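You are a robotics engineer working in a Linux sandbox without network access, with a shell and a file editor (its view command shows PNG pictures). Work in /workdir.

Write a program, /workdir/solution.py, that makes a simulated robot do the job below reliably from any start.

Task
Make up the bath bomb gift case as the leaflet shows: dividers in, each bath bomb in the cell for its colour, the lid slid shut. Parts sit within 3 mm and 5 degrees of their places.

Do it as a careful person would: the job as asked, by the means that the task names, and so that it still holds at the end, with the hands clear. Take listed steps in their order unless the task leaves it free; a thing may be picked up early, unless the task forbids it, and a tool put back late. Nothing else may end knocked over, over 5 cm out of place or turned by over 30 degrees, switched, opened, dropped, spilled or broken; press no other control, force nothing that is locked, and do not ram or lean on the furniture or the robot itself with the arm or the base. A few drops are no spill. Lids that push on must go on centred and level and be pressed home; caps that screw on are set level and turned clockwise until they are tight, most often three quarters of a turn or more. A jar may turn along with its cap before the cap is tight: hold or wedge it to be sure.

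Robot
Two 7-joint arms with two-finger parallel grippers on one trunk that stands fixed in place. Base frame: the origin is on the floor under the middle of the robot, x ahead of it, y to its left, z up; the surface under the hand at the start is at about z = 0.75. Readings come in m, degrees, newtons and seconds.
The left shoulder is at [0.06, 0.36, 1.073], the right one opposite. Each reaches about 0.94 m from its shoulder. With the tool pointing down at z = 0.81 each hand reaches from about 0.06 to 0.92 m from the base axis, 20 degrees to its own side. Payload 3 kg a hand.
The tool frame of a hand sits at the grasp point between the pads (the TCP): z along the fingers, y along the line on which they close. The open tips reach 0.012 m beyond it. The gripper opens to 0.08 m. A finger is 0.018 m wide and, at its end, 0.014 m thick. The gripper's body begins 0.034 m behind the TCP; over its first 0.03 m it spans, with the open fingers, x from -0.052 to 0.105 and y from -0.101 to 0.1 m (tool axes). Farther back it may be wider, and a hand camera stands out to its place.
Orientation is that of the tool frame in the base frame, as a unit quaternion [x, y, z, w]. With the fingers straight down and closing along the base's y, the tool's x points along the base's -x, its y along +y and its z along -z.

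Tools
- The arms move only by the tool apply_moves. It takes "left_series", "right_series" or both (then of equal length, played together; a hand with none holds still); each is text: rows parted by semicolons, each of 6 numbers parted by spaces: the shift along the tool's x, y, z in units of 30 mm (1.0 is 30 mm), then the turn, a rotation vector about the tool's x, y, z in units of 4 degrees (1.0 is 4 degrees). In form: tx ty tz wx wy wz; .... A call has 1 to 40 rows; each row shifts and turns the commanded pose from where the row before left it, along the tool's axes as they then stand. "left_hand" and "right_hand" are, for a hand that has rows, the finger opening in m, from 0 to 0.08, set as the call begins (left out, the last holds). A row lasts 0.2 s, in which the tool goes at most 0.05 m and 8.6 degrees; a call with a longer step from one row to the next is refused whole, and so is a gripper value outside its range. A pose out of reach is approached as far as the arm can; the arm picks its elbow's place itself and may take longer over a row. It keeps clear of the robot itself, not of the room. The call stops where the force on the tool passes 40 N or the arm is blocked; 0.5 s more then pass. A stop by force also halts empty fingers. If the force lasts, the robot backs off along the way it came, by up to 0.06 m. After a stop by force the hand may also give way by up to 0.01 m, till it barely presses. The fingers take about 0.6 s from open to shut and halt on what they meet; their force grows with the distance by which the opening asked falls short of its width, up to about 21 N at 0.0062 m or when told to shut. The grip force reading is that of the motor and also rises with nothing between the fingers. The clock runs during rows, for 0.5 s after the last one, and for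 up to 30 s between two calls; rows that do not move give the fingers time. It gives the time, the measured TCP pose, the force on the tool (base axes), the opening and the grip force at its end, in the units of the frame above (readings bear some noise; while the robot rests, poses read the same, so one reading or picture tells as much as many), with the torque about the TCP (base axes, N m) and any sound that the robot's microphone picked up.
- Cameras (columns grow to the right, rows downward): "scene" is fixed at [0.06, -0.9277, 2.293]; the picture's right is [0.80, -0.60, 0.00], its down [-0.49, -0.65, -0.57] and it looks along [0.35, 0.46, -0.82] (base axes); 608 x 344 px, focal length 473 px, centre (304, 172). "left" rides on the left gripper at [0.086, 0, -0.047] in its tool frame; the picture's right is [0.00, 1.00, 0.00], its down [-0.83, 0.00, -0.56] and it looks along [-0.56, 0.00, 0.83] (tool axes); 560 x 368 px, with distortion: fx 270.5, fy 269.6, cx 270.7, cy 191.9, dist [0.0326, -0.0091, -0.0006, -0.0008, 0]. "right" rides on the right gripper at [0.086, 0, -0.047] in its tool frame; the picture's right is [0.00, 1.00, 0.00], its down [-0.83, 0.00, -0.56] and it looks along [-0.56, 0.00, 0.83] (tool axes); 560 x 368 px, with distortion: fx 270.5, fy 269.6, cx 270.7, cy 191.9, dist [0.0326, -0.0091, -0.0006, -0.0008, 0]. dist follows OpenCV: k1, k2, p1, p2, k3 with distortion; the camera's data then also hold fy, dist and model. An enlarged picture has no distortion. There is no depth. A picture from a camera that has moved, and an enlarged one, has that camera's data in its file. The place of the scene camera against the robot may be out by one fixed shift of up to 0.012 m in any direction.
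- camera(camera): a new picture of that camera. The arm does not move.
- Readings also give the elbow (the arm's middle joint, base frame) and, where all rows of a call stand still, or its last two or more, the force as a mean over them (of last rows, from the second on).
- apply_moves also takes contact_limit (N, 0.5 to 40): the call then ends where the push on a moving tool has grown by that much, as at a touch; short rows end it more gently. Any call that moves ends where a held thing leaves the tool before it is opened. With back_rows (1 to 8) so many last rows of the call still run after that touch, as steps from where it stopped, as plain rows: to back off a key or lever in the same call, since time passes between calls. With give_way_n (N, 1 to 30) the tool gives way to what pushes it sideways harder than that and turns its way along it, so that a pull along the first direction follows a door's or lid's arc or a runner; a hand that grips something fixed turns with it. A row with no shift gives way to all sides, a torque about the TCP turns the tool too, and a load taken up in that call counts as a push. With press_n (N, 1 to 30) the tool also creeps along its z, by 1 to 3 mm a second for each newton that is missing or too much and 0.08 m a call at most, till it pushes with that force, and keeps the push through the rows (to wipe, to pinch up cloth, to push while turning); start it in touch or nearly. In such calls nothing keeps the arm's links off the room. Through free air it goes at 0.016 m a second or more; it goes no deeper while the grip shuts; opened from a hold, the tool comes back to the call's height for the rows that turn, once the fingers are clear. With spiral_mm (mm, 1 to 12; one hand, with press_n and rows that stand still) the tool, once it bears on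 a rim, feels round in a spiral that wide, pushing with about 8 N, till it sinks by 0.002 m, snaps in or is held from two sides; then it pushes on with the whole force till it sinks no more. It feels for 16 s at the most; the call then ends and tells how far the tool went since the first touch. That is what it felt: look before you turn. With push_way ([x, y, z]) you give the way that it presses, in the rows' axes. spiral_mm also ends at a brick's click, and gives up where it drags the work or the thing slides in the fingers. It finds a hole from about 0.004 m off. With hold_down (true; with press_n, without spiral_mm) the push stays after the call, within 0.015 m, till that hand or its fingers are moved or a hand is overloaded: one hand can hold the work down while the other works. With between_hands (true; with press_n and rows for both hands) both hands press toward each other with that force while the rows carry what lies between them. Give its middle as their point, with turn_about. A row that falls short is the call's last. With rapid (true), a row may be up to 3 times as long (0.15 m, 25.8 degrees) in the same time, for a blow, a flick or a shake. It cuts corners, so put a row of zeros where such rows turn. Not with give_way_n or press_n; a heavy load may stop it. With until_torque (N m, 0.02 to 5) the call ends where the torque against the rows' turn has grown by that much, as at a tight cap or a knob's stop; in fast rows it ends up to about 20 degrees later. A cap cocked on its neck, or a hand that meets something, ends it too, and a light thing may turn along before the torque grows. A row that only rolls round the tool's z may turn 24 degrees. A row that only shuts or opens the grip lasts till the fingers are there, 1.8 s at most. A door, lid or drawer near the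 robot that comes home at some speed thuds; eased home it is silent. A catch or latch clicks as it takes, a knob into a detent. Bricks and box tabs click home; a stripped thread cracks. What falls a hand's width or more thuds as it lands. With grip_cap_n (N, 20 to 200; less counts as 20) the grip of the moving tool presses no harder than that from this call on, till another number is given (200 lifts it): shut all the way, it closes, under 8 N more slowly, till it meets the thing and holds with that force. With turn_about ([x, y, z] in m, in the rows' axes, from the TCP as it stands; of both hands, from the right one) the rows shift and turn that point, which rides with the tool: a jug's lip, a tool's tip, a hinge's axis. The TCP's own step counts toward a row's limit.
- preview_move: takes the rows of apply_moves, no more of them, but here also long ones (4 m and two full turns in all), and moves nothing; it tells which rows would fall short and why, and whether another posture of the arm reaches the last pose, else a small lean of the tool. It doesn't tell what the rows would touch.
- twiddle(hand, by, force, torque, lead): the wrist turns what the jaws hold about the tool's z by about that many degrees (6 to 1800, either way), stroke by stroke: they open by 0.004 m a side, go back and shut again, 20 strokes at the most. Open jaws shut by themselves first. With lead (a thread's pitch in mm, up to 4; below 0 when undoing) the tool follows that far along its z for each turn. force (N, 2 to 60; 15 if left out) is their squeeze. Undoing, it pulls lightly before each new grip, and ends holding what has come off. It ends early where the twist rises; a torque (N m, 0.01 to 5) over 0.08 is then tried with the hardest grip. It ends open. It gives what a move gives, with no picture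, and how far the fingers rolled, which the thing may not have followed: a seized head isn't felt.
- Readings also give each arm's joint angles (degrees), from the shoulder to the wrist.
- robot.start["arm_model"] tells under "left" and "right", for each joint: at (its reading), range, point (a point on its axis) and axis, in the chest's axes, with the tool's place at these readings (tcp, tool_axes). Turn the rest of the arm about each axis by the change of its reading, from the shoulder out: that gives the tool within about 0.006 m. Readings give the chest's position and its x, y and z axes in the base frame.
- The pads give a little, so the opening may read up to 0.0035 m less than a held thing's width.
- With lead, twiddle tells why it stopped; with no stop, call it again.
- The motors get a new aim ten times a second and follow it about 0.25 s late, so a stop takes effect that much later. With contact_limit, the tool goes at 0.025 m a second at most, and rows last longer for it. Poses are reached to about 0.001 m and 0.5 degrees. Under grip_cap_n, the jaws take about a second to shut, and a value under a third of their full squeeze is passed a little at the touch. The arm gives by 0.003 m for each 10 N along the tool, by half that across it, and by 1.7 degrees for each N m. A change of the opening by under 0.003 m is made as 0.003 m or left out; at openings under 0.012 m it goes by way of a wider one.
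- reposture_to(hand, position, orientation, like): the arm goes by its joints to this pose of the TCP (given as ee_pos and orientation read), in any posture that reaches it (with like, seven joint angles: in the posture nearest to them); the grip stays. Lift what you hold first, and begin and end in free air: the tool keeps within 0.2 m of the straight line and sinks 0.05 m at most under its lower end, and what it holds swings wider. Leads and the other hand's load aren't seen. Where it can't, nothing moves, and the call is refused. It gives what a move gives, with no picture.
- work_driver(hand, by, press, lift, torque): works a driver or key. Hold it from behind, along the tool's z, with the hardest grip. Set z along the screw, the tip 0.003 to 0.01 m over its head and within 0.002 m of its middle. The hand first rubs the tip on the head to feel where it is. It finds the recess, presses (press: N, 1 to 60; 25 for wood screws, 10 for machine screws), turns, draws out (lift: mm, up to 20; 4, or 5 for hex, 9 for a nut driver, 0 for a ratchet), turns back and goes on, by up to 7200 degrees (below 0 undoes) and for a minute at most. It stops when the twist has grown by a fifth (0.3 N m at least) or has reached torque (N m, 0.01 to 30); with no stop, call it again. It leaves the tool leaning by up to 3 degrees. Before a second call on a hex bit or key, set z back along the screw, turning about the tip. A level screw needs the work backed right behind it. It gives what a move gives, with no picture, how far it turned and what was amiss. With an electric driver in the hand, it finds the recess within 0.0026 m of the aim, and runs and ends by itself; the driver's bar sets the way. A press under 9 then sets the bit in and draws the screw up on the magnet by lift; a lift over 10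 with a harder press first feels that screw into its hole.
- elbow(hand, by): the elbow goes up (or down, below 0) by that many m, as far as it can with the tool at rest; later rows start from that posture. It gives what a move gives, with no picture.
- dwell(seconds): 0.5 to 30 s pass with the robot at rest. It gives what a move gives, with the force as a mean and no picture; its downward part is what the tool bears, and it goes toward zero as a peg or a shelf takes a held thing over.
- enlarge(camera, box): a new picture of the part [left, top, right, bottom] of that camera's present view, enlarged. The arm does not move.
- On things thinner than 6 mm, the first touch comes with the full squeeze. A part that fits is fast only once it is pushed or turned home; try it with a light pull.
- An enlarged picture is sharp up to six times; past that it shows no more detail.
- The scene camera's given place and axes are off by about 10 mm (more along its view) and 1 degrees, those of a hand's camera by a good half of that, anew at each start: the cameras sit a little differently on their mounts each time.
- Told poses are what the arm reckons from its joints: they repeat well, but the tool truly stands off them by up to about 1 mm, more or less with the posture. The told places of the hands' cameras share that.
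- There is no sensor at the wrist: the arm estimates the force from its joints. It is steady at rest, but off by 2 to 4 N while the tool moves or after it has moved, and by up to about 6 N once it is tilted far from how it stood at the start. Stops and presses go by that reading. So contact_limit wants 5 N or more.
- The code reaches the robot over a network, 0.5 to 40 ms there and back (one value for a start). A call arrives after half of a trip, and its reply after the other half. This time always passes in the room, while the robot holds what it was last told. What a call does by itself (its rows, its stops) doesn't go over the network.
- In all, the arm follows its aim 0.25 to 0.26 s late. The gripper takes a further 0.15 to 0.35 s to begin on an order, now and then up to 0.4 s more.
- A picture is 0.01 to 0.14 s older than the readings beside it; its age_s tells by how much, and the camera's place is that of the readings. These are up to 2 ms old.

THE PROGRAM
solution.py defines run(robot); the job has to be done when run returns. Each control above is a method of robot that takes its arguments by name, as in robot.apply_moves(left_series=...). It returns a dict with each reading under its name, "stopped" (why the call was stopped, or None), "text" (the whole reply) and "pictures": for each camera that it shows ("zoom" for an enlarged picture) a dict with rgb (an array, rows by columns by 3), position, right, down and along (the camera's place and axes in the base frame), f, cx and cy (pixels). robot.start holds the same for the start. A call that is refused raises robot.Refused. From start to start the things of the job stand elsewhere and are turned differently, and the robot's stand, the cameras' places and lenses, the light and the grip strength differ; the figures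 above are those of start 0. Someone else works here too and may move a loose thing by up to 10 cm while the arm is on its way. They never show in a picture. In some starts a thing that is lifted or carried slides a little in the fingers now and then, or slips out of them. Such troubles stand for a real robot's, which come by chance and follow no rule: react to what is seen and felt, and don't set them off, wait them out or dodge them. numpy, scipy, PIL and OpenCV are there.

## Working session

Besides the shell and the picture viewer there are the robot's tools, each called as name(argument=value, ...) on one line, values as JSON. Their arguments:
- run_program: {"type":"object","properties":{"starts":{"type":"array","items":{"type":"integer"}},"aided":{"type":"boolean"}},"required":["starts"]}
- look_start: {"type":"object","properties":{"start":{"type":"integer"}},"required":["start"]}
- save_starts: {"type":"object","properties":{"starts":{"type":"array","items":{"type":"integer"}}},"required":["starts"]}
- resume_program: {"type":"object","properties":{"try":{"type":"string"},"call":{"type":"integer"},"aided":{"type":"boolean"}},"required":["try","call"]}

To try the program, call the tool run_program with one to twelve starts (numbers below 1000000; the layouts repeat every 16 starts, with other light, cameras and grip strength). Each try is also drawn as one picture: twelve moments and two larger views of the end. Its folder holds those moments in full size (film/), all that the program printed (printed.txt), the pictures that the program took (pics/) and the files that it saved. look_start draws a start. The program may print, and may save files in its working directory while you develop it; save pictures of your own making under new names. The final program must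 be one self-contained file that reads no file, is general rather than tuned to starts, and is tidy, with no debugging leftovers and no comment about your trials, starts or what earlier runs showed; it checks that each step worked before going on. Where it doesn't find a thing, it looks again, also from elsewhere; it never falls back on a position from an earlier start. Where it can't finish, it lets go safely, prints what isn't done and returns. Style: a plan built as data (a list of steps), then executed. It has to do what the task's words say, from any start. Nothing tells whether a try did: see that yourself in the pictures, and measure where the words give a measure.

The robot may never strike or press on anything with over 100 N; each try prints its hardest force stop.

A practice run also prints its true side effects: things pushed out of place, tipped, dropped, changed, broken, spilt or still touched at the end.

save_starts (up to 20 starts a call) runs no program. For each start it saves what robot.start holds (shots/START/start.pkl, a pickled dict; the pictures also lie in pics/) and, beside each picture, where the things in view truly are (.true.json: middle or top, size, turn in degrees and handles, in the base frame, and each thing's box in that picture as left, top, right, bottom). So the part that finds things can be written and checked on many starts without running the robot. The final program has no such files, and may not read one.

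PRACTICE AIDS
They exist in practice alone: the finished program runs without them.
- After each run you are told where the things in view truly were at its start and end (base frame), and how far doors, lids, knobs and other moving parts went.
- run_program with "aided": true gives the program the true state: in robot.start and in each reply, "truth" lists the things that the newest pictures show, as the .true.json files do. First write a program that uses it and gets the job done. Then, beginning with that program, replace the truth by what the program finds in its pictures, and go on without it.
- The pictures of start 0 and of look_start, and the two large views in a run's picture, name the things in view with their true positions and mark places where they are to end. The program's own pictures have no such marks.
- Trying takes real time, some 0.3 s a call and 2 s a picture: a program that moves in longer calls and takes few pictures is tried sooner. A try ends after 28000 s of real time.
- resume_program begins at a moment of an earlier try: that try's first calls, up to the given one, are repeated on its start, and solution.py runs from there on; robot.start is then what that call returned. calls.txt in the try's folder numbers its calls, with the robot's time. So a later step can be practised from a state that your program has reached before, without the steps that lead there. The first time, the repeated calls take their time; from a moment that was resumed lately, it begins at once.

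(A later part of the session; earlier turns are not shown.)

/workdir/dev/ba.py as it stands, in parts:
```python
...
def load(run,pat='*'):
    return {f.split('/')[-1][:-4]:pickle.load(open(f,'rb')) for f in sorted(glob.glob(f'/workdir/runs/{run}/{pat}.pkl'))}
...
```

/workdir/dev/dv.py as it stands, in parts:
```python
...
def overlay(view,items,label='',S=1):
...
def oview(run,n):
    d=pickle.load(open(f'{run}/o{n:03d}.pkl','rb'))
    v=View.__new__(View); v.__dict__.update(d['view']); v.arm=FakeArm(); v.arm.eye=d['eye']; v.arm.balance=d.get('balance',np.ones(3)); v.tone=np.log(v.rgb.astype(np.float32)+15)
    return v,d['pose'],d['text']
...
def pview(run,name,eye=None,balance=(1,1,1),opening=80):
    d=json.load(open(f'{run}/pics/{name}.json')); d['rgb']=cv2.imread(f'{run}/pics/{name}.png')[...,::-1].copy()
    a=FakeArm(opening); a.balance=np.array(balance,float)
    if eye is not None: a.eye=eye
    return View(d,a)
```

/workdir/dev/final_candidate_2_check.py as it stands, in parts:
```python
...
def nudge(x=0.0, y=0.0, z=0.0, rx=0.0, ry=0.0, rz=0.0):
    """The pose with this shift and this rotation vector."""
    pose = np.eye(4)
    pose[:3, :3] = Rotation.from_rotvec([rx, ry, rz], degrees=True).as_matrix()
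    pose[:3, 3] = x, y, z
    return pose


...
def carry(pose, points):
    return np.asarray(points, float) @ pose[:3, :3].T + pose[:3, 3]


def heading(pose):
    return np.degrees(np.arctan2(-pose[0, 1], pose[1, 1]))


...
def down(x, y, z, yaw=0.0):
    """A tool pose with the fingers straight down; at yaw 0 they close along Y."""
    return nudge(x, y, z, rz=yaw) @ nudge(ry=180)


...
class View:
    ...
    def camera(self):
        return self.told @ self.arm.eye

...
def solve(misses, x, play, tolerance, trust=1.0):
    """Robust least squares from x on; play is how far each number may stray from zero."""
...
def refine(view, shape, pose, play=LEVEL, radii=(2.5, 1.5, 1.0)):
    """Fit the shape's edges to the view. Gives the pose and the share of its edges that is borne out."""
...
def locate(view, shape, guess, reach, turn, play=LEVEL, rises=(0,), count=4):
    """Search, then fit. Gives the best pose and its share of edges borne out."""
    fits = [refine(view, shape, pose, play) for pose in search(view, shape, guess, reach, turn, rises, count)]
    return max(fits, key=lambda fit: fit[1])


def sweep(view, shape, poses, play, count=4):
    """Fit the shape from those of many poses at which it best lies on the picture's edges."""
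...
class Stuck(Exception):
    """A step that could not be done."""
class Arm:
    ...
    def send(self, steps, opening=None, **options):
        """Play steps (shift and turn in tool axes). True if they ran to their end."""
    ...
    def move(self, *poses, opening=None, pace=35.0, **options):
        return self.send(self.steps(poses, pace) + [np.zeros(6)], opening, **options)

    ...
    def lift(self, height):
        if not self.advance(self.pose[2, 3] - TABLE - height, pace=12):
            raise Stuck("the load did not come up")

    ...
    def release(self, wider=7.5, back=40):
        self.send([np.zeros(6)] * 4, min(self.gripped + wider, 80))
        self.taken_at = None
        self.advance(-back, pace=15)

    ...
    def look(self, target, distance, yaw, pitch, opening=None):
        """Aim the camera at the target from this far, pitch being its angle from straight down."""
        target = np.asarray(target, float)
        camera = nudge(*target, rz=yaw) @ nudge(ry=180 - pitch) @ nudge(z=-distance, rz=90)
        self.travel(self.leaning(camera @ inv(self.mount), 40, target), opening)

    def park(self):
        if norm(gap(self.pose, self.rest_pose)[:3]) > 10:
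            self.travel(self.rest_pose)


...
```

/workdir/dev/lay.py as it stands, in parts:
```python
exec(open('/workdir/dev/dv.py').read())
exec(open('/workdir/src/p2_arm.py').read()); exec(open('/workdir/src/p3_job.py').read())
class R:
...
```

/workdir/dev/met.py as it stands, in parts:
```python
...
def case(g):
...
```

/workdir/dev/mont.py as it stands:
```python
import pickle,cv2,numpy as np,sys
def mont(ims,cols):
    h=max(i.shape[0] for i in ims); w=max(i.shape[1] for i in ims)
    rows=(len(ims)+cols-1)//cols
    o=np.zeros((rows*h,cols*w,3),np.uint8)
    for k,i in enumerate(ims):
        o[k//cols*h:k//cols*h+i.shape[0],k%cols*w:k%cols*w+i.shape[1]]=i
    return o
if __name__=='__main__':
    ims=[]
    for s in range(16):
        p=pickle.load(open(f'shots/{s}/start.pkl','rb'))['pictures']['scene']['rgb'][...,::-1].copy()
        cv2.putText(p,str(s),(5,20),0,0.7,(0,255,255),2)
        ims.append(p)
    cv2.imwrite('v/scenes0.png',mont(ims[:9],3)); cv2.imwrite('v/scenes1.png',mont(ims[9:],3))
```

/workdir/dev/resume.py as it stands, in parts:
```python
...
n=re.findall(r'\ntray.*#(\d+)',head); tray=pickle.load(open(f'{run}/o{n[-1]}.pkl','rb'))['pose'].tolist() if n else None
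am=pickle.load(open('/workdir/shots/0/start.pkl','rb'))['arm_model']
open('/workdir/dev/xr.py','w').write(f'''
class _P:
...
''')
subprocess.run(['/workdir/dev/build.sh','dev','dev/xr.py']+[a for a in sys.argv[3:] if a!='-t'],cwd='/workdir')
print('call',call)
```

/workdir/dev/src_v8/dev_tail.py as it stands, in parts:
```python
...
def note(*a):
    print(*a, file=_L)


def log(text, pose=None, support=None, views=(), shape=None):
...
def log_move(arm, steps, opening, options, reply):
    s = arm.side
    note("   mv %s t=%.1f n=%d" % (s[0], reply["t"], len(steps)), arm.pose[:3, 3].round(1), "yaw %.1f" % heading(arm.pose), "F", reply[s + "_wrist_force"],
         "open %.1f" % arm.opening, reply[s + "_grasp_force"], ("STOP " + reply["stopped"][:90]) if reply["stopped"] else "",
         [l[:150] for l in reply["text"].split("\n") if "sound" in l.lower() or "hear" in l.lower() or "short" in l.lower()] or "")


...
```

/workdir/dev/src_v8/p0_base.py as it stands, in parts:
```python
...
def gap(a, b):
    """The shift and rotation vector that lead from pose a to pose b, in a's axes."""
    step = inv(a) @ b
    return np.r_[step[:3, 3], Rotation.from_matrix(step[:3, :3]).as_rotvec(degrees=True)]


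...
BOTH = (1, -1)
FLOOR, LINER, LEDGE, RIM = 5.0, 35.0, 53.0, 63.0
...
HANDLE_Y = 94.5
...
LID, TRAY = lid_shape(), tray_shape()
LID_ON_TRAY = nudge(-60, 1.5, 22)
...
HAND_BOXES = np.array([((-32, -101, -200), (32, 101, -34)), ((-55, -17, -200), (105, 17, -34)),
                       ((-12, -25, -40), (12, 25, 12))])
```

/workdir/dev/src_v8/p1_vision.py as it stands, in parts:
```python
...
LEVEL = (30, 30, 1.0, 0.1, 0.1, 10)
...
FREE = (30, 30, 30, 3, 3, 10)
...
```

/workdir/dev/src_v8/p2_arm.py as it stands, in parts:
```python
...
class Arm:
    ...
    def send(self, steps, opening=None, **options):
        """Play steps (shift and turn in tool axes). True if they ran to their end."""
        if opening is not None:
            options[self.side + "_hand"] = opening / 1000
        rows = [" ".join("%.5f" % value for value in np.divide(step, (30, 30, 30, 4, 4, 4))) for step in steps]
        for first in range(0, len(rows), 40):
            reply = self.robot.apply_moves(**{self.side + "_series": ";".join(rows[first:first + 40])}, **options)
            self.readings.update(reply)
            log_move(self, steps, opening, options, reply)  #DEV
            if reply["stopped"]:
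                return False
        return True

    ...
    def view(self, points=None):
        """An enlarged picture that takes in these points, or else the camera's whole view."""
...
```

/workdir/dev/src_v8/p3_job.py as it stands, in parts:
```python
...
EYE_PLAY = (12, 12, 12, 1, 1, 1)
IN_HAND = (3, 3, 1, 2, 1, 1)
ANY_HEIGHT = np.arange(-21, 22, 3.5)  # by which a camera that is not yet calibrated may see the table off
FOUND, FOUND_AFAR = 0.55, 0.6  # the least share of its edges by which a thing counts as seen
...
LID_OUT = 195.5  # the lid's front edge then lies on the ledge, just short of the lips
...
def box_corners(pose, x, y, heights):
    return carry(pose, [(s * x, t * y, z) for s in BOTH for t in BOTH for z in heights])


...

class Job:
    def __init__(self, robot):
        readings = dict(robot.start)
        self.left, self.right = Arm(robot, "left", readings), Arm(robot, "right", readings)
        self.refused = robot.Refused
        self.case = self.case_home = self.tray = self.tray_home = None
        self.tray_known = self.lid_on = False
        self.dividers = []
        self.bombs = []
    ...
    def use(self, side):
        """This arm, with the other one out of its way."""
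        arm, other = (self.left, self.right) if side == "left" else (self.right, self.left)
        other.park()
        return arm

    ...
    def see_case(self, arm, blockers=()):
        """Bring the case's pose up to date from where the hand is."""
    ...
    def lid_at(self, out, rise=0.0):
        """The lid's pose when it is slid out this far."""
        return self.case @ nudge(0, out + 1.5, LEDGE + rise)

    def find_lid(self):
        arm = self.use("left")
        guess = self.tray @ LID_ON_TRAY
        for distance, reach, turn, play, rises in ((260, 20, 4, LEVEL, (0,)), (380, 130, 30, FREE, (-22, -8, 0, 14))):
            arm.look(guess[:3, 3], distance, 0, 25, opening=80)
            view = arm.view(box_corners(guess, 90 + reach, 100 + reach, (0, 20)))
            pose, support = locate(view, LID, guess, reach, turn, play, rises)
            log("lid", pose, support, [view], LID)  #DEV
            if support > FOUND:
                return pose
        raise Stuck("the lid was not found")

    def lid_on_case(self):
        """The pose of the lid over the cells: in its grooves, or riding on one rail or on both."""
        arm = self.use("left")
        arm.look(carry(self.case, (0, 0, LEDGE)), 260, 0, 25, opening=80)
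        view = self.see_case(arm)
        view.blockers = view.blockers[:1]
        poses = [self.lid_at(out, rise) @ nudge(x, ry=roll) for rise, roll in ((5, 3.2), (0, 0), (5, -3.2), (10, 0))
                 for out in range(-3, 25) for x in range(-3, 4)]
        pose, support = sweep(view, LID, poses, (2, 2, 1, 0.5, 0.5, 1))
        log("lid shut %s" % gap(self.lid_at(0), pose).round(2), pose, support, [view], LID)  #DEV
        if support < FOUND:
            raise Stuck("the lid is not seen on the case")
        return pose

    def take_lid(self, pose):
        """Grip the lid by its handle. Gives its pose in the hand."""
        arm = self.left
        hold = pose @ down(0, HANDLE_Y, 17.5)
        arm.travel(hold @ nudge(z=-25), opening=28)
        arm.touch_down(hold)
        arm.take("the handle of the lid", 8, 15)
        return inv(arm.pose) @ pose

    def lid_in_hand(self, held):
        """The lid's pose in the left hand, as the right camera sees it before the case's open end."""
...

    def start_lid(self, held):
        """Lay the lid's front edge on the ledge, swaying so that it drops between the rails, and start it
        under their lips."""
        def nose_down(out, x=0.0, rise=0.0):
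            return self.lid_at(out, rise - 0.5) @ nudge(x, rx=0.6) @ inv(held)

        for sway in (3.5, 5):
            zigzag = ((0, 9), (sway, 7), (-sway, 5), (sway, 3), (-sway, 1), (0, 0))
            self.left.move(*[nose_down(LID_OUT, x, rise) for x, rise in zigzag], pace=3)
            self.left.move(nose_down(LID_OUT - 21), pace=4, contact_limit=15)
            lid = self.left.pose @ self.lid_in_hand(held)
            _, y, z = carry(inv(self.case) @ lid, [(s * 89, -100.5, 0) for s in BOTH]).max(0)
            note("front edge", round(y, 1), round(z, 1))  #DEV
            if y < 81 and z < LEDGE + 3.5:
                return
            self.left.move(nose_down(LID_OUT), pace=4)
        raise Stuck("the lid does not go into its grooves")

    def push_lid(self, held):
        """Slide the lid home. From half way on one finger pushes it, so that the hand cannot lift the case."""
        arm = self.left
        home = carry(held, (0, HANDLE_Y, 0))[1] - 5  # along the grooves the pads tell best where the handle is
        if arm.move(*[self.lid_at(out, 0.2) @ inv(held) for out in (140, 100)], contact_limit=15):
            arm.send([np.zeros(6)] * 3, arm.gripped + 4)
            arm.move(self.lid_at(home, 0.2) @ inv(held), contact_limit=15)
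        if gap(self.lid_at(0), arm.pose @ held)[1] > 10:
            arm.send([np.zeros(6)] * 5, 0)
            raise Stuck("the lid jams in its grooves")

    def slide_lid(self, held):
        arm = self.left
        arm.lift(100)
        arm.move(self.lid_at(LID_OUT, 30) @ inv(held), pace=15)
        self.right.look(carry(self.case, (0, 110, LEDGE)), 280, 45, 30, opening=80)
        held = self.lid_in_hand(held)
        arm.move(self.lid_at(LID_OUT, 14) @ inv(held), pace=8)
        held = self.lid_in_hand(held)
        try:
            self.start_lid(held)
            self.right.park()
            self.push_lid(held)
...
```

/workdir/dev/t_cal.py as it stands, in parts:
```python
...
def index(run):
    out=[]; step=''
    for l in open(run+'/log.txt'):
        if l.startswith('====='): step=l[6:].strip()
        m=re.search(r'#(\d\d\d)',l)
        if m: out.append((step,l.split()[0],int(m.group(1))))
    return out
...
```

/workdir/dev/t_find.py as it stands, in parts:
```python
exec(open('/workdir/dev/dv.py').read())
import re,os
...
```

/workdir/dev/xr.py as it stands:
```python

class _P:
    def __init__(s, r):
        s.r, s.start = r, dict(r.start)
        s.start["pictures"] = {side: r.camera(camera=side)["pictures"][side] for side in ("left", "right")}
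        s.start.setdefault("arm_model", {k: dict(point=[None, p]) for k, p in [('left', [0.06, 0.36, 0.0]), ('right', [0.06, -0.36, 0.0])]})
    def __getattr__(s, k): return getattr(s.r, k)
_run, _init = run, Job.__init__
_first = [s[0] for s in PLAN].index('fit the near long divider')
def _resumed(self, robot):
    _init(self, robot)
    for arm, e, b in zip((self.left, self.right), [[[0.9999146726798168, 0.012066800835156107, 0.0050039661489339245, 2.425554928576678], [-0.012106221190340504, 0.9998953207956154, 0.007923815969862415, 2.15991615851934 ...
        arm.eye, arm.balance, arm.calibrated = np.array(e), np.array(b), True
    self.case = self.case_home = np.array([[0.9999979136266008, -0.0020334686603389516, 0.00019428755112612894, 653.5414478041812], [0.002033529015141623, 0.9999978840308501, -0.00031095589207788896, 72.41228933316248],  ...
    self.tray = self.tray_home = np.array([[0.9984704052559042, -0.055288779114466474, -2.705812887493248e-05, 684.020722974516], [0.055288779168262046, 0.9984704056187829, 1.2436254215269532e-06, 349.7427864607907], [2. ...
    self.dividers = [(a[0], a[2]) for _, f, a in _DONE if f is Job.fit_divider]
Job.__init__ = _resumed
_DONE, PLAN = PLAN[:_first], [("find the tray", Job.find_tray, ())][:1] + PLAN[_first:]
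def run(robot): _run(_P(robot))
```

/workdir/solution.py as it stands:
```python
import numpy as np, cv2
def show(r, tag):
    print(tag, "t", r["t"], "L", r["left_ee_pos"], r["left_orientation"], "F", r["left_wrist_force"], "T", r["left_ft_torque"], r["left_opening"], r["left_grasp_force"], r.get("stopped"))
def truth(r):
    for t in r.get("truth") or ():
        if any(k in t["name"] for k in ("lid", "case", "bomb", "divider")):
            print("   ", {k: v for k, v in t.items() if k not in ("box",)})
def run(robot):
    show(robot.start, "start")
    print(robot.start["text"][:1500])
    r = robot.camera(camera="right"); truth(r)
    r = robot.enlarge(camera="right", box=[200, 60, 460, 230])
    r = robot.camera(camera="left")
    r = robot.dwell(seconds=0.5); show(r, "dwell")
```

View /workdir/v/a.png

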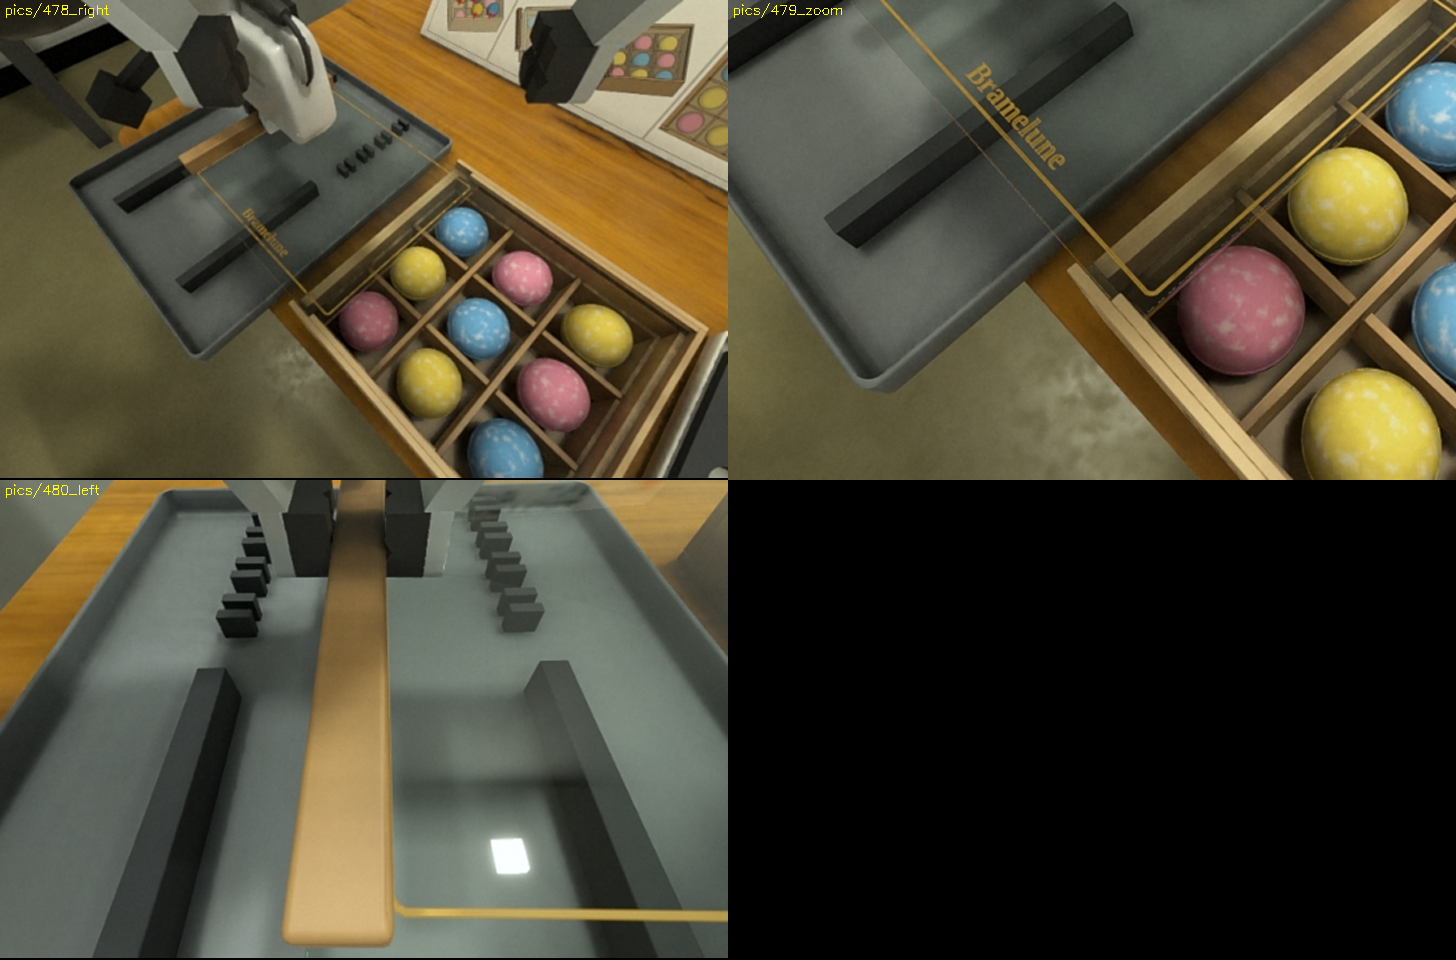

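```bash
cd /workdir; cp dev/final_candidate_2.py solution.py; cat dev/dv.py; cat dev/build.sh; cat dev/lg.sh; grep -h "lid held" runs/04[67]*/log.txt | awk '{print}' | cut -c1-150 | head -70
```

```text
import sys,glob,pickle,time,json
sys.path.insert(0,'/workdir/dev')
from mont import mont
for f in ('p0_base','p1_vision'): exec(open(f'/workdir/src/{f}.py').read())
np.set_printoptions(suppress=True,linewidth=200,precision=2)
class FakeArm:
    def __init__(s,opening=80): s.eye=np.eye(4); s.opening=opening; s.mount=nudge(86, 0, -47.5) @ nudge(ry=-34.2) @ nudge(rz=90)
RUNS=sorted(glob.glob('/workdir/runs/01[01]_start*'),key=lambda r:int(r.split('start')[1]))
def getview(run,name,arm): return View(pickle.load(open(f'{run}/{name}.pkl','rb'))['pic'],arm)
def truth(run,name):
    T=[t for t in pickle.load(open(run+'/truth.pkl','rb')).values() if name in t['name']]
    return sorted(T,key=lambda t:t['centre'][0])
def tpose(t,z): return nudge(t['centre'][0]*1e3,t['centre'][1]*1e3,z,rz=t['yaw']+90)
def overlay(view,items,label='',S=1):
    im=cv2.resize(view.rgb[...,::-1].copy(),None,fx=S,fy=S,interpolation=cv2.INTER_CUBIC)
    for shape,pose in items:
        w,hit,n,sc,ok=view.edges(shape,pose,1.0)
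        u=view.project(carry(pose,shape.points[w]))[0]
        good=(ok>0.5)&(norm(u-hit,axis=1)<np.maximum(0.6*sc,0.8))
        for p,g in zip(np.round((u+.5)*S-.5).astype(int),good):
            im[max(p[1],0):p[1]+1+(int(S>1)),max(p[0],0):p[0]+1+(int(S>1))]=(0,255,0) if g else (255,0,255)
    im=im[::-1,::-1].copy(); cv2.putText(im,label,(4,14),0,0.45,(0,255,255),1); return im
def oview(run,n):
    d=pickle.load(open(f'{run}/o{n:03d}.pkl','rb'))
    v=View.__new__(View); v.__dict__.update(d['view']); v.arm=FakeArm(); v.arm.eye=d['eye']; v.arm.balance=d.get('balance',np.ones(3)); v.tone=np.log(v.rgb.astype(np.float32)+15)
    return v,d['pose'],d['text']
def ortho(v,pose,f,us,vs):
    U,V=np.meshgrid(us,vs); P=carry(pose,f(U,V)); px=v.project(P)[0].astype(np.float32)
    return cv2.remap(v.rgb[...,::-1].copy(),px,None,cv2.INTER_CUBIC)
def pview(run,name,eye=None,balance=(1,1,1),opening=80):
    d=json.load(open(f'{run}/pics/{name}.json')); d['rgb']=cv2.imread(f'{run}/pics/{name}.png')[...,::-1].copy()
    a=FakeArm(opening); a.balance=np.array(balance,float)
    if eye is not None: a.eye=eye
    return View(d,a)
#!/bin/bash
# build.sh dev|final [extra files]
cd /workdir
if [ "$1" = final ]; then cat src/p[0-9]_*.py | grep -v '#DEV' > solution.py
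else shift; cat src/p[0-9]_*.py src/dev_tail.py "$@" > solution.py; fi
python3 -c "import ast;ast.parse(open('solution.py').read())" && wc -l solution.py
#!/bin/bash
# lg.sh run-glob [from-pattern]
for r in /workdir/runs/$1; do echo "## $r"; sed -n "/${2:-=====}/,\$p" $r/log.txt | grep -v -e '^      align' | grep -v -P '^   mv(?!.*STOP)' | sed 's/  */ /g' | cut -c1-${W:-170}; done
lid held [ 0.35  1.29 -0.33 -0.05 -0.11 -0.12] [637.94 289.33 833.57] yaw -0.30 sup 0.83  #109
lid held [-0.3   0.32 -0.05 -0.15  0.07  0.06] [636.9  288.95 817.02] yaw -0.24 sup 0.82  #111
lid held [ 0.04 -0.43  0.74 -0.33 -0.13 -0.13] [637.68 267.48 802.99] yaw -0.37 sup 0.94  #113
lid held [ 0.36  0.84  0.07  0.31  0.31 -0.16] [687.13 101.8  833.22] yaw -0.20 sup 0.99  #100
lid held [ 0.71  0.89 -1.39 -0.1  -0.73  0.02] [686.35 100.69 815.33] yaw -0.30 sup 0.98  #102
lid held [-0.21 -0.11 -0.04 -0.06 -0.22 -0.04] [686.93  79.65 802.63] yaw 0.34 sup 0.95  #104
lid held [ 1.31 -0.66 -1.28  0.22 -0.18 -0.27] [690.16 100.24 830.83] yaw -0.54 sup 0.86  #100
lid held [-0.4  -0.14 -0.26 -0.17 -0.04 -0.03] [689.73  99.51 815.67] yaw -0.57 sup 0.93  #102
lid held [ 0.48 -0.03 -0.05 -0.25  0.07  0.11] [689.95  78.38 802.25] yaw -0.58 sup 0.90  #104
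lid held [ 0.96  0.3  -1.5   0.15 -0.32 -0.11] [702.04  86.92 831.23] yaw -7.81 sup 0.93  #100
lid held [-0.02  0.48 -0.03  0.1   0.23  0.05] [701.08  86.7  817.  ] yaw -7.77 sup 0.89  #102
lid held [-0.13 -0.29  0.87 -0.51 -0.16 -0.02] [698.88  65.71 802.05] yaw -7.78 sup 0.89  #104
lid held [ 0.79  1.14 -0.28  0.08 -0.21  0.19] [685.03  99.35 832.26] yaw 0.59 sup 0.84  #102
lid held [-0.03  0.36 -0.8  -0.37  0.19  0.02] [684.34  97.1  816.57] yaw 0.61 sup 0.85  #104
lid held [ 0.42 -0.11 -0.   -0.02 -0.24  0.14] [684.87  76.36 802.96] yaw 0.40 sup 0.91  #106
lid held [ 0.48  1.19 -0.88 -0.03 -0.34 -0.19] [682.31 101.95 833.72] yaw 0.64 sup 0.90  #100
lid held [ 0.1   0.51 -0.17 -0.02 -0.13  0.1 ] [683.28 101.4  816.82] yaw 1.20 sup 0.95  #102
lid held [ 0.19 -0.29  0.5  -0.18  0.12  0.23] [682.52  79.73 803.37] yaw 1.43 sup 0.90  #104
lid held [-0.8   1.06 -0.89 -0.08 -0.11 -0.32] [635.75 291.04 833.85] yaw 0.09 sup 0.84  #100
lid held [ 0.82 -0.25  0.22 -0.01 -0.18  0.08] [636.56 290.95 816.75] yaw -0.28 sup 0.83  #102
lid held [-0.25 -0.06  0.68 -0.38 -0.09  0.  ] [636.29 269.61 802.81] yaw 0.41 sup 0.95  #104
lid held [-0.94  0.77 -0.93  0.09  0.02  0.01] [668.   246.86 831.43] yaw 0.13 sup 0.95  #102
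lid held [ 0.33  0.14  0.45  0.05 -0.04  0.04] [670.03 246.65 817.33] yaw 0.17 sup 0.97  #104
lid held [ 0.34  0.03 -0.01 -0.26 -0.24  0.1 ] [670.15 225.3  801.89] yaw 0.39 sup 0.96  #106
lid held [-0.55  1.33 -0.33  0.22  0.05  0.02] [660.72 260.56 833.79] yaw 0.47 sup 0.97  #100
lid held [-0.27  0.28 -0.7  -0.17 -0.13 -0.08] [660.94 258.61 816.62] yaw -0.07 sup 0.95  #102
lid held [ 0.47 -0.35  0.3  -0.19 -0.23  0.06] [662.52 238.21 802.92] yaw 0.45 sup 0.94  #104
lid held [-0.57  2.23 -0.2   0.12 -0.15  0.29] [585.47 309.25 833.03] yaw 1.04 sup 0.78  #100
lid held [ 0.16  0.19 -0.2  -0.13  0.01  0.05] [587.15 307.24 816.62] yaw 1.09 sup 0.80  #102
lid held [-0.22 -0.44 -0.19 -0.38 -0.27 -0.11] [587.43 286.31 802.38] yaw 0.75 sup 0.90  #104
lid held [ 0.4   0.17 -0.38 -0.11 -0.06 -0.08] [605.02  98.78 833.34] yaw 0.11 sup 0.90  #103
lid held [-0.11  0.35 -0.39 -0.22 -0.16  0.01] [604.71 100.1  816.67] yaw 0.12 sup 0.86  #105
lid held [ 0.29  0.13 -0.06 -0.18  0.06  0.1 ] [605.33  77.81 802.4 ] yaw 0.56 sup 0.80  #107
lid held [ 0.07  0.99 -0.46  0.08 -0.02 -0.17] [599.86 157.37 832.52] yaw -1.39 sup 0.87  #100
lid held [-0.08  0.42 -0.24  0.04 -0.   -0.  ] [599.5  155.99 816.88] yaw -1.39 sup 0.82  #102
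lid held [-0.03 -0.19  0.34 -0.38 -0.25 -0.15] [599.16 135.07 802.69] yaw -1.54 sup 0.95  #104
lid held [ 1.58  1.8  -0.57 -0.2  -0.02 -0.26] [676.7   83.15 833.06] yaw -0.21 sup 0.82  #100
lid held [ 0.06  0.33  0.3   0.38 -0.09  0.1 ] [675.32  81.86 816.53] yaw -0.10 sup 0.97  #102
lid held [-0.29 -0.15 -0.66 -0.28 -0.29 -0.1 ] [675.66  60.17 801.95] yaw -0.20 sup 0.93  #104
lid held [ 0.64  0.95 -0.16  0.04 -0.07 -0.23] [610.41 289.68 832.81] yaw -0.17 sup 0.96  #100
lid held [ 0.03  0.14 -0.47  0.06  0.04  0.06] [610.49 288.49 816.46] yaw 0.34 sup 0.96  #102
lid held [ 0.4   0.01 -0.03 -0.28 -0.31  0.14] [610.06 267.84 802.49] yaw -0.09 sup 0.96  #104
lid held [ 0.89  0.51 -1.02  0.31 -0.34  0.24] [669.46 213.61 832.23] yaw 1.39 sup 0.88  #100
lid held [ 0.4   0.65  0.45 -0.48  0.18 -0.05] [668.06 212.41 817.76] yaw 0.88 sup 0.96  #102
lid held [ 0.17 -0.06  0.57 -0.38 -0.42  0.06] [669.06 191.36 802.58] yaw 1.17 sup 0.96  #104
lid held [ 0.14  0.36  0.02  0.11 -0.13 -0.31] [645.39 246.9  832.94] yaw -0.38 sup 0.98  #100
lid held [ 0.24  0.16 -0.32  0.    0.    0.11] [646.04 246.16 815.92] yaw -0.39 sup 0.98  #102
lid held [-0.49 -0.39  0.29 -0.45 -0.34 -0.11] [645.21 225.39 801.48] yaw -0.50 sup 0.97  #104
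lid held [-0.2   1.94 -0.36  0.09 -0.25  0.14] [595.17 311.   833.48] yaw 0.11 sup 0.91  #102
lid held [-0.1  -0.   -0.35 -0.13 -0.12 -0.04] [595.98 310.49 815.54] yaw 0.07 sup 0.93  #104
lid held [ 0.18 -0.23  0.31 -0.43 -0.39  0.11] [595.56 288.98 801.78] yaw 0.07 sup 0.91  #106
lid held [-0.23  1.7   0.   -0.12 -0.26 -0.15] [636.74 260.21 832.18] yaw 0.56 sup 0.92  #102
lid held [ 0.25 -0.07 -0.65 -0.04  0.07  0.13] [637.2  259.23 815.83] yaw 0.57 sup 0.92  #104
lid held [ 0.03 -0.07  0.64 -0.26 -0.11  0.05] [636.51 237.48 801.96] yaw 0.50 sup 0.94  #106
lid held [ 0.16  1.69 -0.23  0.08 -0.09  0.25] [631.85 269.62 833.91] yaw -0.28 sup 0.94  #104
lid held [-0.32  0.1  -0.31 -0.14  0.   -0.01] [631.86 267.58 818.39] yaw -0.29 sup 0.95  #106
lid held [ 0.18 -0.54 -0.45 -0.1  -0.24 -0.09] [632.57 246.77 803.39] yaw -0.04 sup 0.94  #108
lid held [ 0.24  1.01 -6.67  0.75 -0.14  0.14] [669.58 214.16 826.88] yaw -0.09 sup 0.95  #100
lid held [-0.04  0.48  0.15 -0.19 -0.07  0.06] [668.77 213.35 816.07] yaw -0.14 sup 0.95  #102
lid held [-0.04  0.23  0.33 -0.04 -0.08  0.03] [668.99 192.71 802.91] yaw -0.22 sup 0.95  #104
lid held [ 1.04  0.8  -0.46  0.13 -0.19 -0.13] [613.66 289.11 832.69] yaw -0.53 sup 0.80  #104
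lid held [-0.28  0.17 -0.5  -0.49  0.16  0.05] [612.57 287.26 817.2 ] yaw 0.10 sup 0.82  #106
lid held [-0.01  0.27  0.67 -0.15 -0.06 -0.03] [613.36 266.74 802.89] yaw -0.05 sup 0.84  #108
lid held [-0.95  0.5  -0.22  0.05 -0.15  0.04] [652.04 233.6  833.44] yaw -2.51 sup 0.98  #100
lid held [ 0.02  0.84 -0.43 -0.07 -0.   -0.03] [652.35 232.   815.61] yaw -3.00 sup 0.98  #102
lid held [ 0.23 -0.48  0.44 -0.17 -0.14 -0.06] [652.17 210.84 802.49] yaw -2.83 sup 0.97  #104
```

```bash
cd /workdir; cat > dev/t442.py <<'EOF'
exec(open('/workdir/dev/dv.py').read())
exec(open('/workdir/src/p2_arm.py').read().replace('log_move(','(lambda *a:0)('))
src=open('/workdir/src/p3_job.py').read(); exec(src[:src.index('class Job')])
run='/workdir/runs/050_start442'
def calib(names,case,shape=CASES[0]):
    corners = box_corners(np.eye(4), 90, 100, (LEDGE,)); views=[];seen=[]
    for n in names:
        v=pview(run,n+'_zoom'); pose,s=locate(v,shape,case,40,3,FREE,ANY_HEIGHT); print(n,s,pose[:3,3])
        views.append(v); seen.append(carry(inv(v.camera)@pose,corners))
    def misses(x):
        placed = carry(case @ nudge(x[0], x[1], rz=x[2]), corners)
        return np.ravel([carry(view.told @ nudge(*x[3:]), points) - placed for view, points in zip(views, seen)])
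    x=np.zeros(9)
    for t in (100,3,1): x=solve(misses,x,(50,50,10)+EYE_PLAY,t)
    print(x,abs(misses(x)).max()); return nudge(*x[3:])
eye=calib(['029','032','034','036'],nudge(684,-97,750,rz=0))
pickle.dump(eye,open('/workdir/dev/eye442.pkl','wb'))
ims=[]
for nc,nl,out,rise in (('470','471',195.5,30),('473','474',195.5,17),('477','478',174.5,0)):
    v=pview(run,nc+'_zoom',eye); case,s=locate(v,CASES[4],nudge(684,-98,750,rz=-1.5),12,3); print('case',case[:3,3],heading(case),s)
    v=pview(run,nl+'_zoom',eye)
    guess=case@nudge(0,out+1.5,LEDGE+rise)
    about=nudge(0,HANDLE_Y,12)
    poses=[guess@about@nudge(x,0,z,rx=sag)@inv(about) for x in range(-3,4) for z in range(-14,4) for sag in np.arange(-4,4.1,0.5)]
    t=time.time(); pose,s=sweep(v,LID,poses,IN_HAND); print(time.time()-t)
    print(nl,'wide',gap(guess@about,pose@about),s, 'handle z',carry(pose,(0,HANDLE_Y,0))[2],'front z',carry(pose,(0,-100,0))[2])
    ims.append(overlay(v,[(LID,pose)],nl))
    poses=[guess@about@nudge(x,0,z,rx=sag)@inv(about) for x in range(-3,4) for z in range(-2,3) for sag in np.arange(-4,4.1,0.5)]
    pose,s=max(refine(v,LID,guess,IN_HAND),sweep(v,LID,poses,IN_HAND),key=lambda f:f[1])
    print(nl,'narrow',gap(guess@about,pose@about),s)
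    ims.append(overlay(v,[(LID,pose)],nl+' narrow'))
cv2.imwrite('/workdir/v/a.png',np.vstack([np.hstack([cv2.resize(i,(640,420)) for i in ims[k:k+2]]) for k in (0,2,4)]))
EOF
python3 dev/t442.py
```

```text
029 0.9036765 [ 691.42 -103.73  748.77]
032 0.91794795 [ 693.11 -102.43  745.97]
034 0.89720356 [693.25 -99.66 745.83]
036 0.89934295 [693.94 -94.54 747.32]
[ 2.99 -0.08 -0.58  1.   -1.54 -5.41  0.25  0.77  0.18] 0.6169502313678095
case [684.09 -97.95 750.18] -1.4575558031109528 0.9657794
1.092191457748413
471 wide [-3.61  1.26 -3.92 -0.24  0.2   0.19] 0.7660242 handle z 829.1273048315448 front z 830.0354714642796
471 narrow [-3.66  1.08 -3.64 -0.27  0.35  0.19] 0.7625453
case [684.05 -97.91 750.19] -1.4596913981608772 0.9622245
1.0945971012115479
474 wide [ 0.38  0.65 -5.88 -0.21 -0.86  0.09] 0.86026853 handle z 814.1557535497653 front z 814.9611113782528
474 narrow [-0.    0.16 -3.86  0.08 -0.09  0.21] 0.8608453
case [684.07 -97.97 750.13] -1.446490970883896 0.95983356
1.1561975479125977
478 wide [ 1.41 -0.02 -6.68 -1.81 -0.26 -0.3 ] 0.8151953 handle z 796.3522766511264 front z 802.5673345254986
478 narrow [ 1.15 -0.23 -5.11 -1.53  0.26 -0.21] 0.7793169
```

View /workdir/v/a.png

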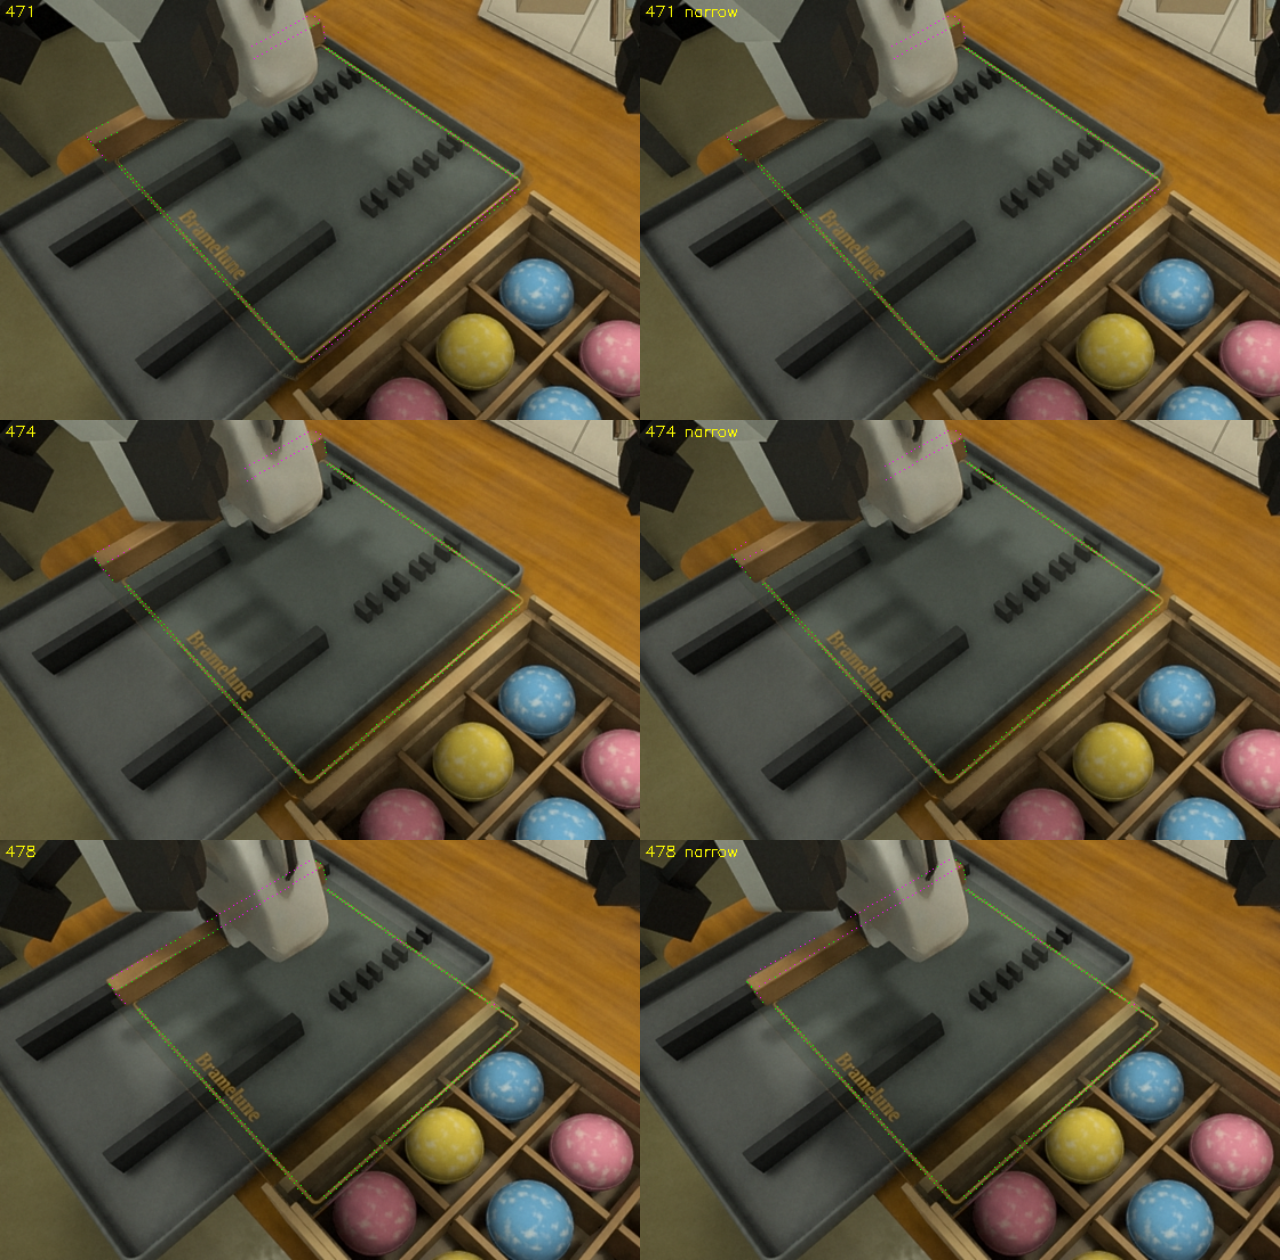

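```bash
cd /workdir; cat > dev/t_lidwide.py <<'EOF'
exec(open('/workdir/dev/dv.py').read())
import re
from multiprocessing import Pool
IN_HAND = (3, 3, 1, 2, 1, 1)
def one(a):
    run,n,g=a
    v,pose,text=oview(run,n)
    guess=pose@inv(nudge(*g)); about=nudge(0,HANDLE_Y,12); out=[]
    for zs in (range(-2,3),range(-9,3)):
        poses=[guess@about@nudge(x,0,z,rx=sag)@inv(about) for x in range(-3,4) for z in zs for sag in np.arange(-4,4.1,0.5)]
        p,s=max(refine(v,LID,guess,IN_HAND),sweep(v,LID,poses,IN_HAND),key=lambda f:f[1])
        out.append((gap(guess@about,p@about),s))
    return run,n,out
jobs=[]
for run in sorted(glob.glob('/workdir/runs/04[3-7]_*')):
    try: L=open(run+'/log.txt').read()
    except: continue
    for g,n in re.findall(r'lid held \[([^\]]*)\].*#(\d+)',L): jobs.append((run,int(n),[float(x) for x in g.split()]))
cv2.setNumThreads(1)
R=Pool(6).map(one,jobs)
print(len(R))
for run,n,(a,b) in R:
    if abs(a[0]-b[0])[:3].max()>0.9: print(run[-12:],n,a,b)
for k in (0,1): print('z shift', np.percentile([o[k][0][2] for _,_,o in R],[0,2,10,50,90,98,100]))
EOF
nproc; python3 dev/t_lidwide.py
```

```text
2
102
043_start111 102 (array([-0.26,  0.  ,  0.69, -0.01,  0.32, -0.01]), np.float32(0.9053848)) (array([ 0.07,  0.51, -1.09, -0.22, -0.38, -0.11]), np.float32(0.9118635))
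s/046_start6 102 (array([-0.08,  0.42, -0.17,  0.04,  0.  , -0.  ]), np.float32(0.8184248)) (array([  0.63,   0.14, -10.35,  -3.31,  -0.15,  -0.2 ]), np.float32(0.85698366))
z shift [-5.43 -1.55 -1.02 -0.3   0.41  0.69  2.01]
z shift [-10.35  -2.05  -1.09  -0.38   0.35   0.58   2.01]
```

```bash
cd /workdir; cat dev/ed.py; cat > /tmp/e.py <<'EOF'
exec(open('/workdir/dev/ed.py').read())
s=open('/workdir/src/p3_job.py').read()
i=s.index('    def find_lid(self):'); j=s.index('    def take_lid(self, pose):')
s=s[:i]+'''    def find_lid(self):
        """The pose of the lid on its rests, or hanging out of the case, or anywhere about the tray."""
        arm = self.use("left")
        for guess, distance, reach, turn, play, rises in (
                (self.tray @ LID_ON_TRAY, 260, 20, 4, LEVEL, (0,)),
                (self.lid_at(100), 380, 90, 3, (30, 30, 3, 3, 1, 10), (-4, 0)),
                (self.tray @ LID_ON_TRAY, 380, 130, 30, FREE, (-22, -8, 0, 14))):
            arm.look(guess[:3, 3], distance, 0, 25, opening=80)
            view = arm.view(box_corners(guess, 90 + reach, 100 + reach, (0, 20)))
            pose, support = locate(view, LID, guess, reach, turn, play, rises)
            log("lid", pose, support, [view], LID)  #DEV
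            if support > FOUND:
                return pose
        raise Stuck("the lid was not found")

    def lid_on_case(self):
        """The pose of the lid, which should lie over the cells: in its grooves, or riding on one rail or on both."""
        arm = self.use("left")
        arm.look(carry(self.case, (0, 0, LEDGE)), 260, 0, 25, opening=80)
        view = self.see_case(arm)
        view.blockers = view.blockers[:1]
        poses = [self.lid_at(out, rise) @ nudge(x, ry=roll) for rise, roll in ((5, 3.2), (0, 0), (5, -3.2), (10, 0))
                 for out in range(-3, 25) for x in range(-3, 4)]
        pose, support = sweep(view, LID, poses, (2, 2, 1, 0.5, 0.5, 1))
        log("lid shut %s" % gap(self.lid_at(0), pose).round(2), pose, support, [view], LID)  #DEV
        return pose if support > FOUND else self.find_lid()

'''+s[j:]
i=s.index('    def start_lid(self, held):')
s=s[:i]+'''    def start_lid(self, held):
        """Lay the lid's front edge on the ledge, swaying so that it drops between the rails, and start it
        under their lips. Gives its pose in the hand, with the handle as low as it has slid meanwhile."""
        def nose_down(out, x=0.0, rise=0.0):
            return self.lid_at(out, rise - 0.5) @ nudge(x, rx=0.6) @ inv(held)

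        for sway in (3.5, 5):
            zigzag = ((0, 9), (sway, 7), (-sway, 5), (sway, 3), (-sway, 1), (0, 0))
            self.left.move(*[nose_down(LID_OUT, x, rise) for x, rise in zigzag], pace=3)
            self.left.move(nose_down(LID_OUT - 21), pace=4, contact_limit=15)
            seen = self.lid_in_hand(held)
            held = nudge(z=max(0, carry(seen - held, (0, HANDLE_Y, 0))[2])) @ held
            _, y, z = carry(inv(self.case) @ self.left.pose @ seen, [(s * 89, -100.5, 0) for s in BOTH]).max(0)
            note("front edge", round(y, 1), round(z, 1), carry(held, (0, HANDLE_Y, 0)).round(1))  #DEV
            if y < 81 and z < LEDGE + 3.5:
                return held
            self.left.move(nose_down(LID_OUT), pace=4)
        raise Stuck("the lid does not go into its grooves")

    def case_shoved(self):
        """Whether the right camera sees that the case has gone along with the lid, which takes too little
        force to be felt."""
        view = self.right.view(box_corners(self.case, 110, 150, (20, RIM)))
        view.blockers.append((self.left.pose, HAND_BOXES))
        pose, support = locate(view, self.case_shape, self.case, 45, 3)
        log("shoved %s" % gap(self.case, pose).round(1), pose, support, [view], self.case_shape)  #DEV
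        return support > FOUND and gap(self.case, pose)[1] < -8

    def push_lid(self, held):
        """Slide the lid home in stages. From half way on one finger pushes it, so that the hand cannot lift
        the case."""
        arm = self.left
        self.right.look(carry(self.case, (0, 0, RIM)), 400, 85, 50, opening=80)
        home = carry(held, (0, HANDLE_Y, 0))[1] - 5  # along the grooves the pads tell best where the handle is
        for out in (150, 125, 100, 67, 33, home):
            arm.move(self.lid_at(out, 0.2) @ inv(held), contact_limit=15)
            if gap(self.lid_at(out), arm.pose @ held)[1] > 13 or self.case_shoved():
                arm.send([np.zeros(6)] * 5, 0)
                raise Stuck("the lid jams in its grooves")
            if out == 100:
                arm.send([np.zeros(6)] * 3, arm.gripped + 4)

    def slide_lid(self, held):
        arm = self.left
        arm.lift(100)
        arm.move(self.lid_at(LID_OUT, 30) @ inv(held), pace=15)
        self.right.look(carry(self.case, (0, 110, LEDGE)), 280, 45, 30, opening=80)
        held = self.lid_in_hand(held)
        arm.move(self.lid_at(LID_OUT, 14) @ inv(held), pace=8)
        held = self.lid_in_hand(held)
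        try:
            held = self.start_lid(held)
            self.push_lid(held)
        except Stuck:
            arm.move(self.lid_at(LID_OUT + 20, 4) @ inv(held), pace=8)
            self.right.park()
            raise
        arm.release(12)

    def is_shut(self, lid):
        _, y, z = abs(carry(inv(self.lid_at(0)) @ lid, [(s * 89, 0, 0) for s in BOTH])).max(0)
        return y < 2.2 and z < 4

    def shut_lid(self):
        arm = self.left
        lid = self.lid_on_case() if self.lid_on else self.find_lid()
        if self.is_shut(lid):
            return
        held = self.take_lid(lid)
        _, out, rise = gap(self.lid_at(0), lid)[:3]
        if out < LID_OUT and rise > -15:  # it lies on the case and has to be drawn out first
            arm.move(self.case @ nudge(y=LID_OUT + 20 - out) @ inv(self.case) @ arm.pose, pace=8)
            arm.taken_at = self.tray @ LID_ON_TRAY @ inv(held)
        self.lid_on = False
        self.slide_lid(held)
        self.lid_on = True
        if not self.is_shut(self.lid_on_case()):
            raise Stuck("the lid is not shut")
'''
open('/workdir/src/p3_job.py','w').write(s)
EOF
python3 /tmp/e.py; dev/build.sh dev; ls runs | grep 04[67] | head -30
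```

```text
def sub(f,a,b):
    s=open(f).read(); assert s.count(a)==1,(f,a,s.count(a)); open(f,'w').write(s.replace(a,b))
def between(f,a,b,new):
    s=open(f).read(); i=s.index(a); j=s.index(b,i) if b else len(s); open(f,'w').write(s[:i]+new+s[j:])
p0,p1,p2,p3,p4=['/workdir/src/'+n for n in ('p0_base.py','p1_vision.py','p2_arm.py','p3_job.py','p4_plan.py')]
1370 solution.py
046_start1
046_start10
046_start15
046_start206
046_start302
046_start303
046_start305
046_start307
046_start309
046_start317
046_start319
046_start6
047_start320
047_start321
047_start322
047_start323
047_start324
047_start325
047_start327
047_start328
047_start329
047_start332
```

```bash
cd /workdir; cat > dev/mk442.py <<'EOF'
import sys,subprocess,os
exec(open('/workdir/dev/dv.py').read())
if not os.path.exists('/workdir/dev/eyes442.pkl'):
    s=open('/workdir/dev/t442.py').read(); exec(s[:s.index("eye=calib")])
    eyes=[calib(['006','008','010','013'],nudge(802,-96,750,rz=-2)),pickle.load(open('/workdir/dev/eye442.pkl','rb'))]
    pickle.dump(eyes,open('/workdir/dev/eyes442.pkl','wb'))
eyes=pickle.load(open('/workdir/dev/eyes442.pkl','rb'))
am=pickle.load(open('/workdir/shots/0/start.pkl','rb'))['arm_model']
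mode=sys.argv[1]
open('/workdir/dev/xr.py','w').write(f'''
class _P:
    def __init__(s, r):
        s.r, s.start = r, dict(r.start)
        s.start["pictures"] = {{side: r.camera(camera=side)["pictures"][side] for side in ("left", "right")}}
        s.start.setdefault("arm_model", {{k: dict(point=[None, p]) for k, p in {[(k,list(map(float,am[k]['point'][1]))) for k in ('left','right')]}}})
    def __getattr__(s, k): return getattr(s.r, k)
_run, _init = run, Job.__init__
_first = [s[0] for s in PLAN].index("slide the lid shut")
def _resumed(self, robot):
    _init(self, robot)
    for arm, e in zip((self.left, self.right), {[e.tolist() for e in eyes]}):
        arm.eye, arm.calibrated = np.array(e), True
    self.case = nudge(684.07, -97.97, 750.1, rz=-1.45)
    self.case_home = nudge(802, -96, 750)
    self.tray, self.tray_home = nudge(675, 166, 750), nudge(785, 166, 750)
    self.dividers = [(a[0], a[2]) for _, f, a in _DONE if f is Job.fit_divider]
Job.__init__ = _resumed
_did = []
def _lid(self):
    if _did: return self.shut_lid()
    _did.append(1)
    mode = {mode!r}
    arm = self.left
    if mode == "after":
        self.lid_on = True
        raise Stuck("test")
    arm.gripped = 12.8
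    arm.taken_at = self.tray @ LID_ON_TRAY @ down(0, HANDLE_Y, 17.5)
    held = inv(arm.pose) @ self.lid_at(LID_OUT - (0 if mode == "fix" else 21), -0.5) @ nudge(rx=0.6)
    if mode == "slip":
        arm.release(12)
        raise Stuck("test")
    try:
        if mode == "fix":
            held = self.start_lid(held)
        self.push_lid(held)
    except Stuck:
        arm.move(self.lid_at(LID_OUT + 20, 4) @ inv(held), pace=8)
        self.right.park()
        raise
    arm.release(12)
    self.lid_on = True
    if not self.is_shut(self.lid_on_case()):
        raise Stuck("the lid is not shut")
_DONE, PLAN = PLAN[:_first], [("slide the lid shut", _lid, ())] + PLAN[_first + 1:]
def run(robot): _run(_P(robot))
''')
subprocess.run(['/workdir/dev/build.sh','dev','dev/xr.py'],cwd='/workdir')
EOF
python3 dev/mk442.py jam
```

```text
1417 solution.py
006 0.88267565 [799.56 -93.16 751.48]
008 0.91532725 [801.41 -92.76 752.69]
010 0.9128879 [802.49 -92.49 751.97]
013 0.9234302 [805.58 -92.7  752.05]
[ 1.02  0.55 -0.47 -4.33 -1.25  2.71 -0.28  0.22  0.39] 0.8648287534058454
```

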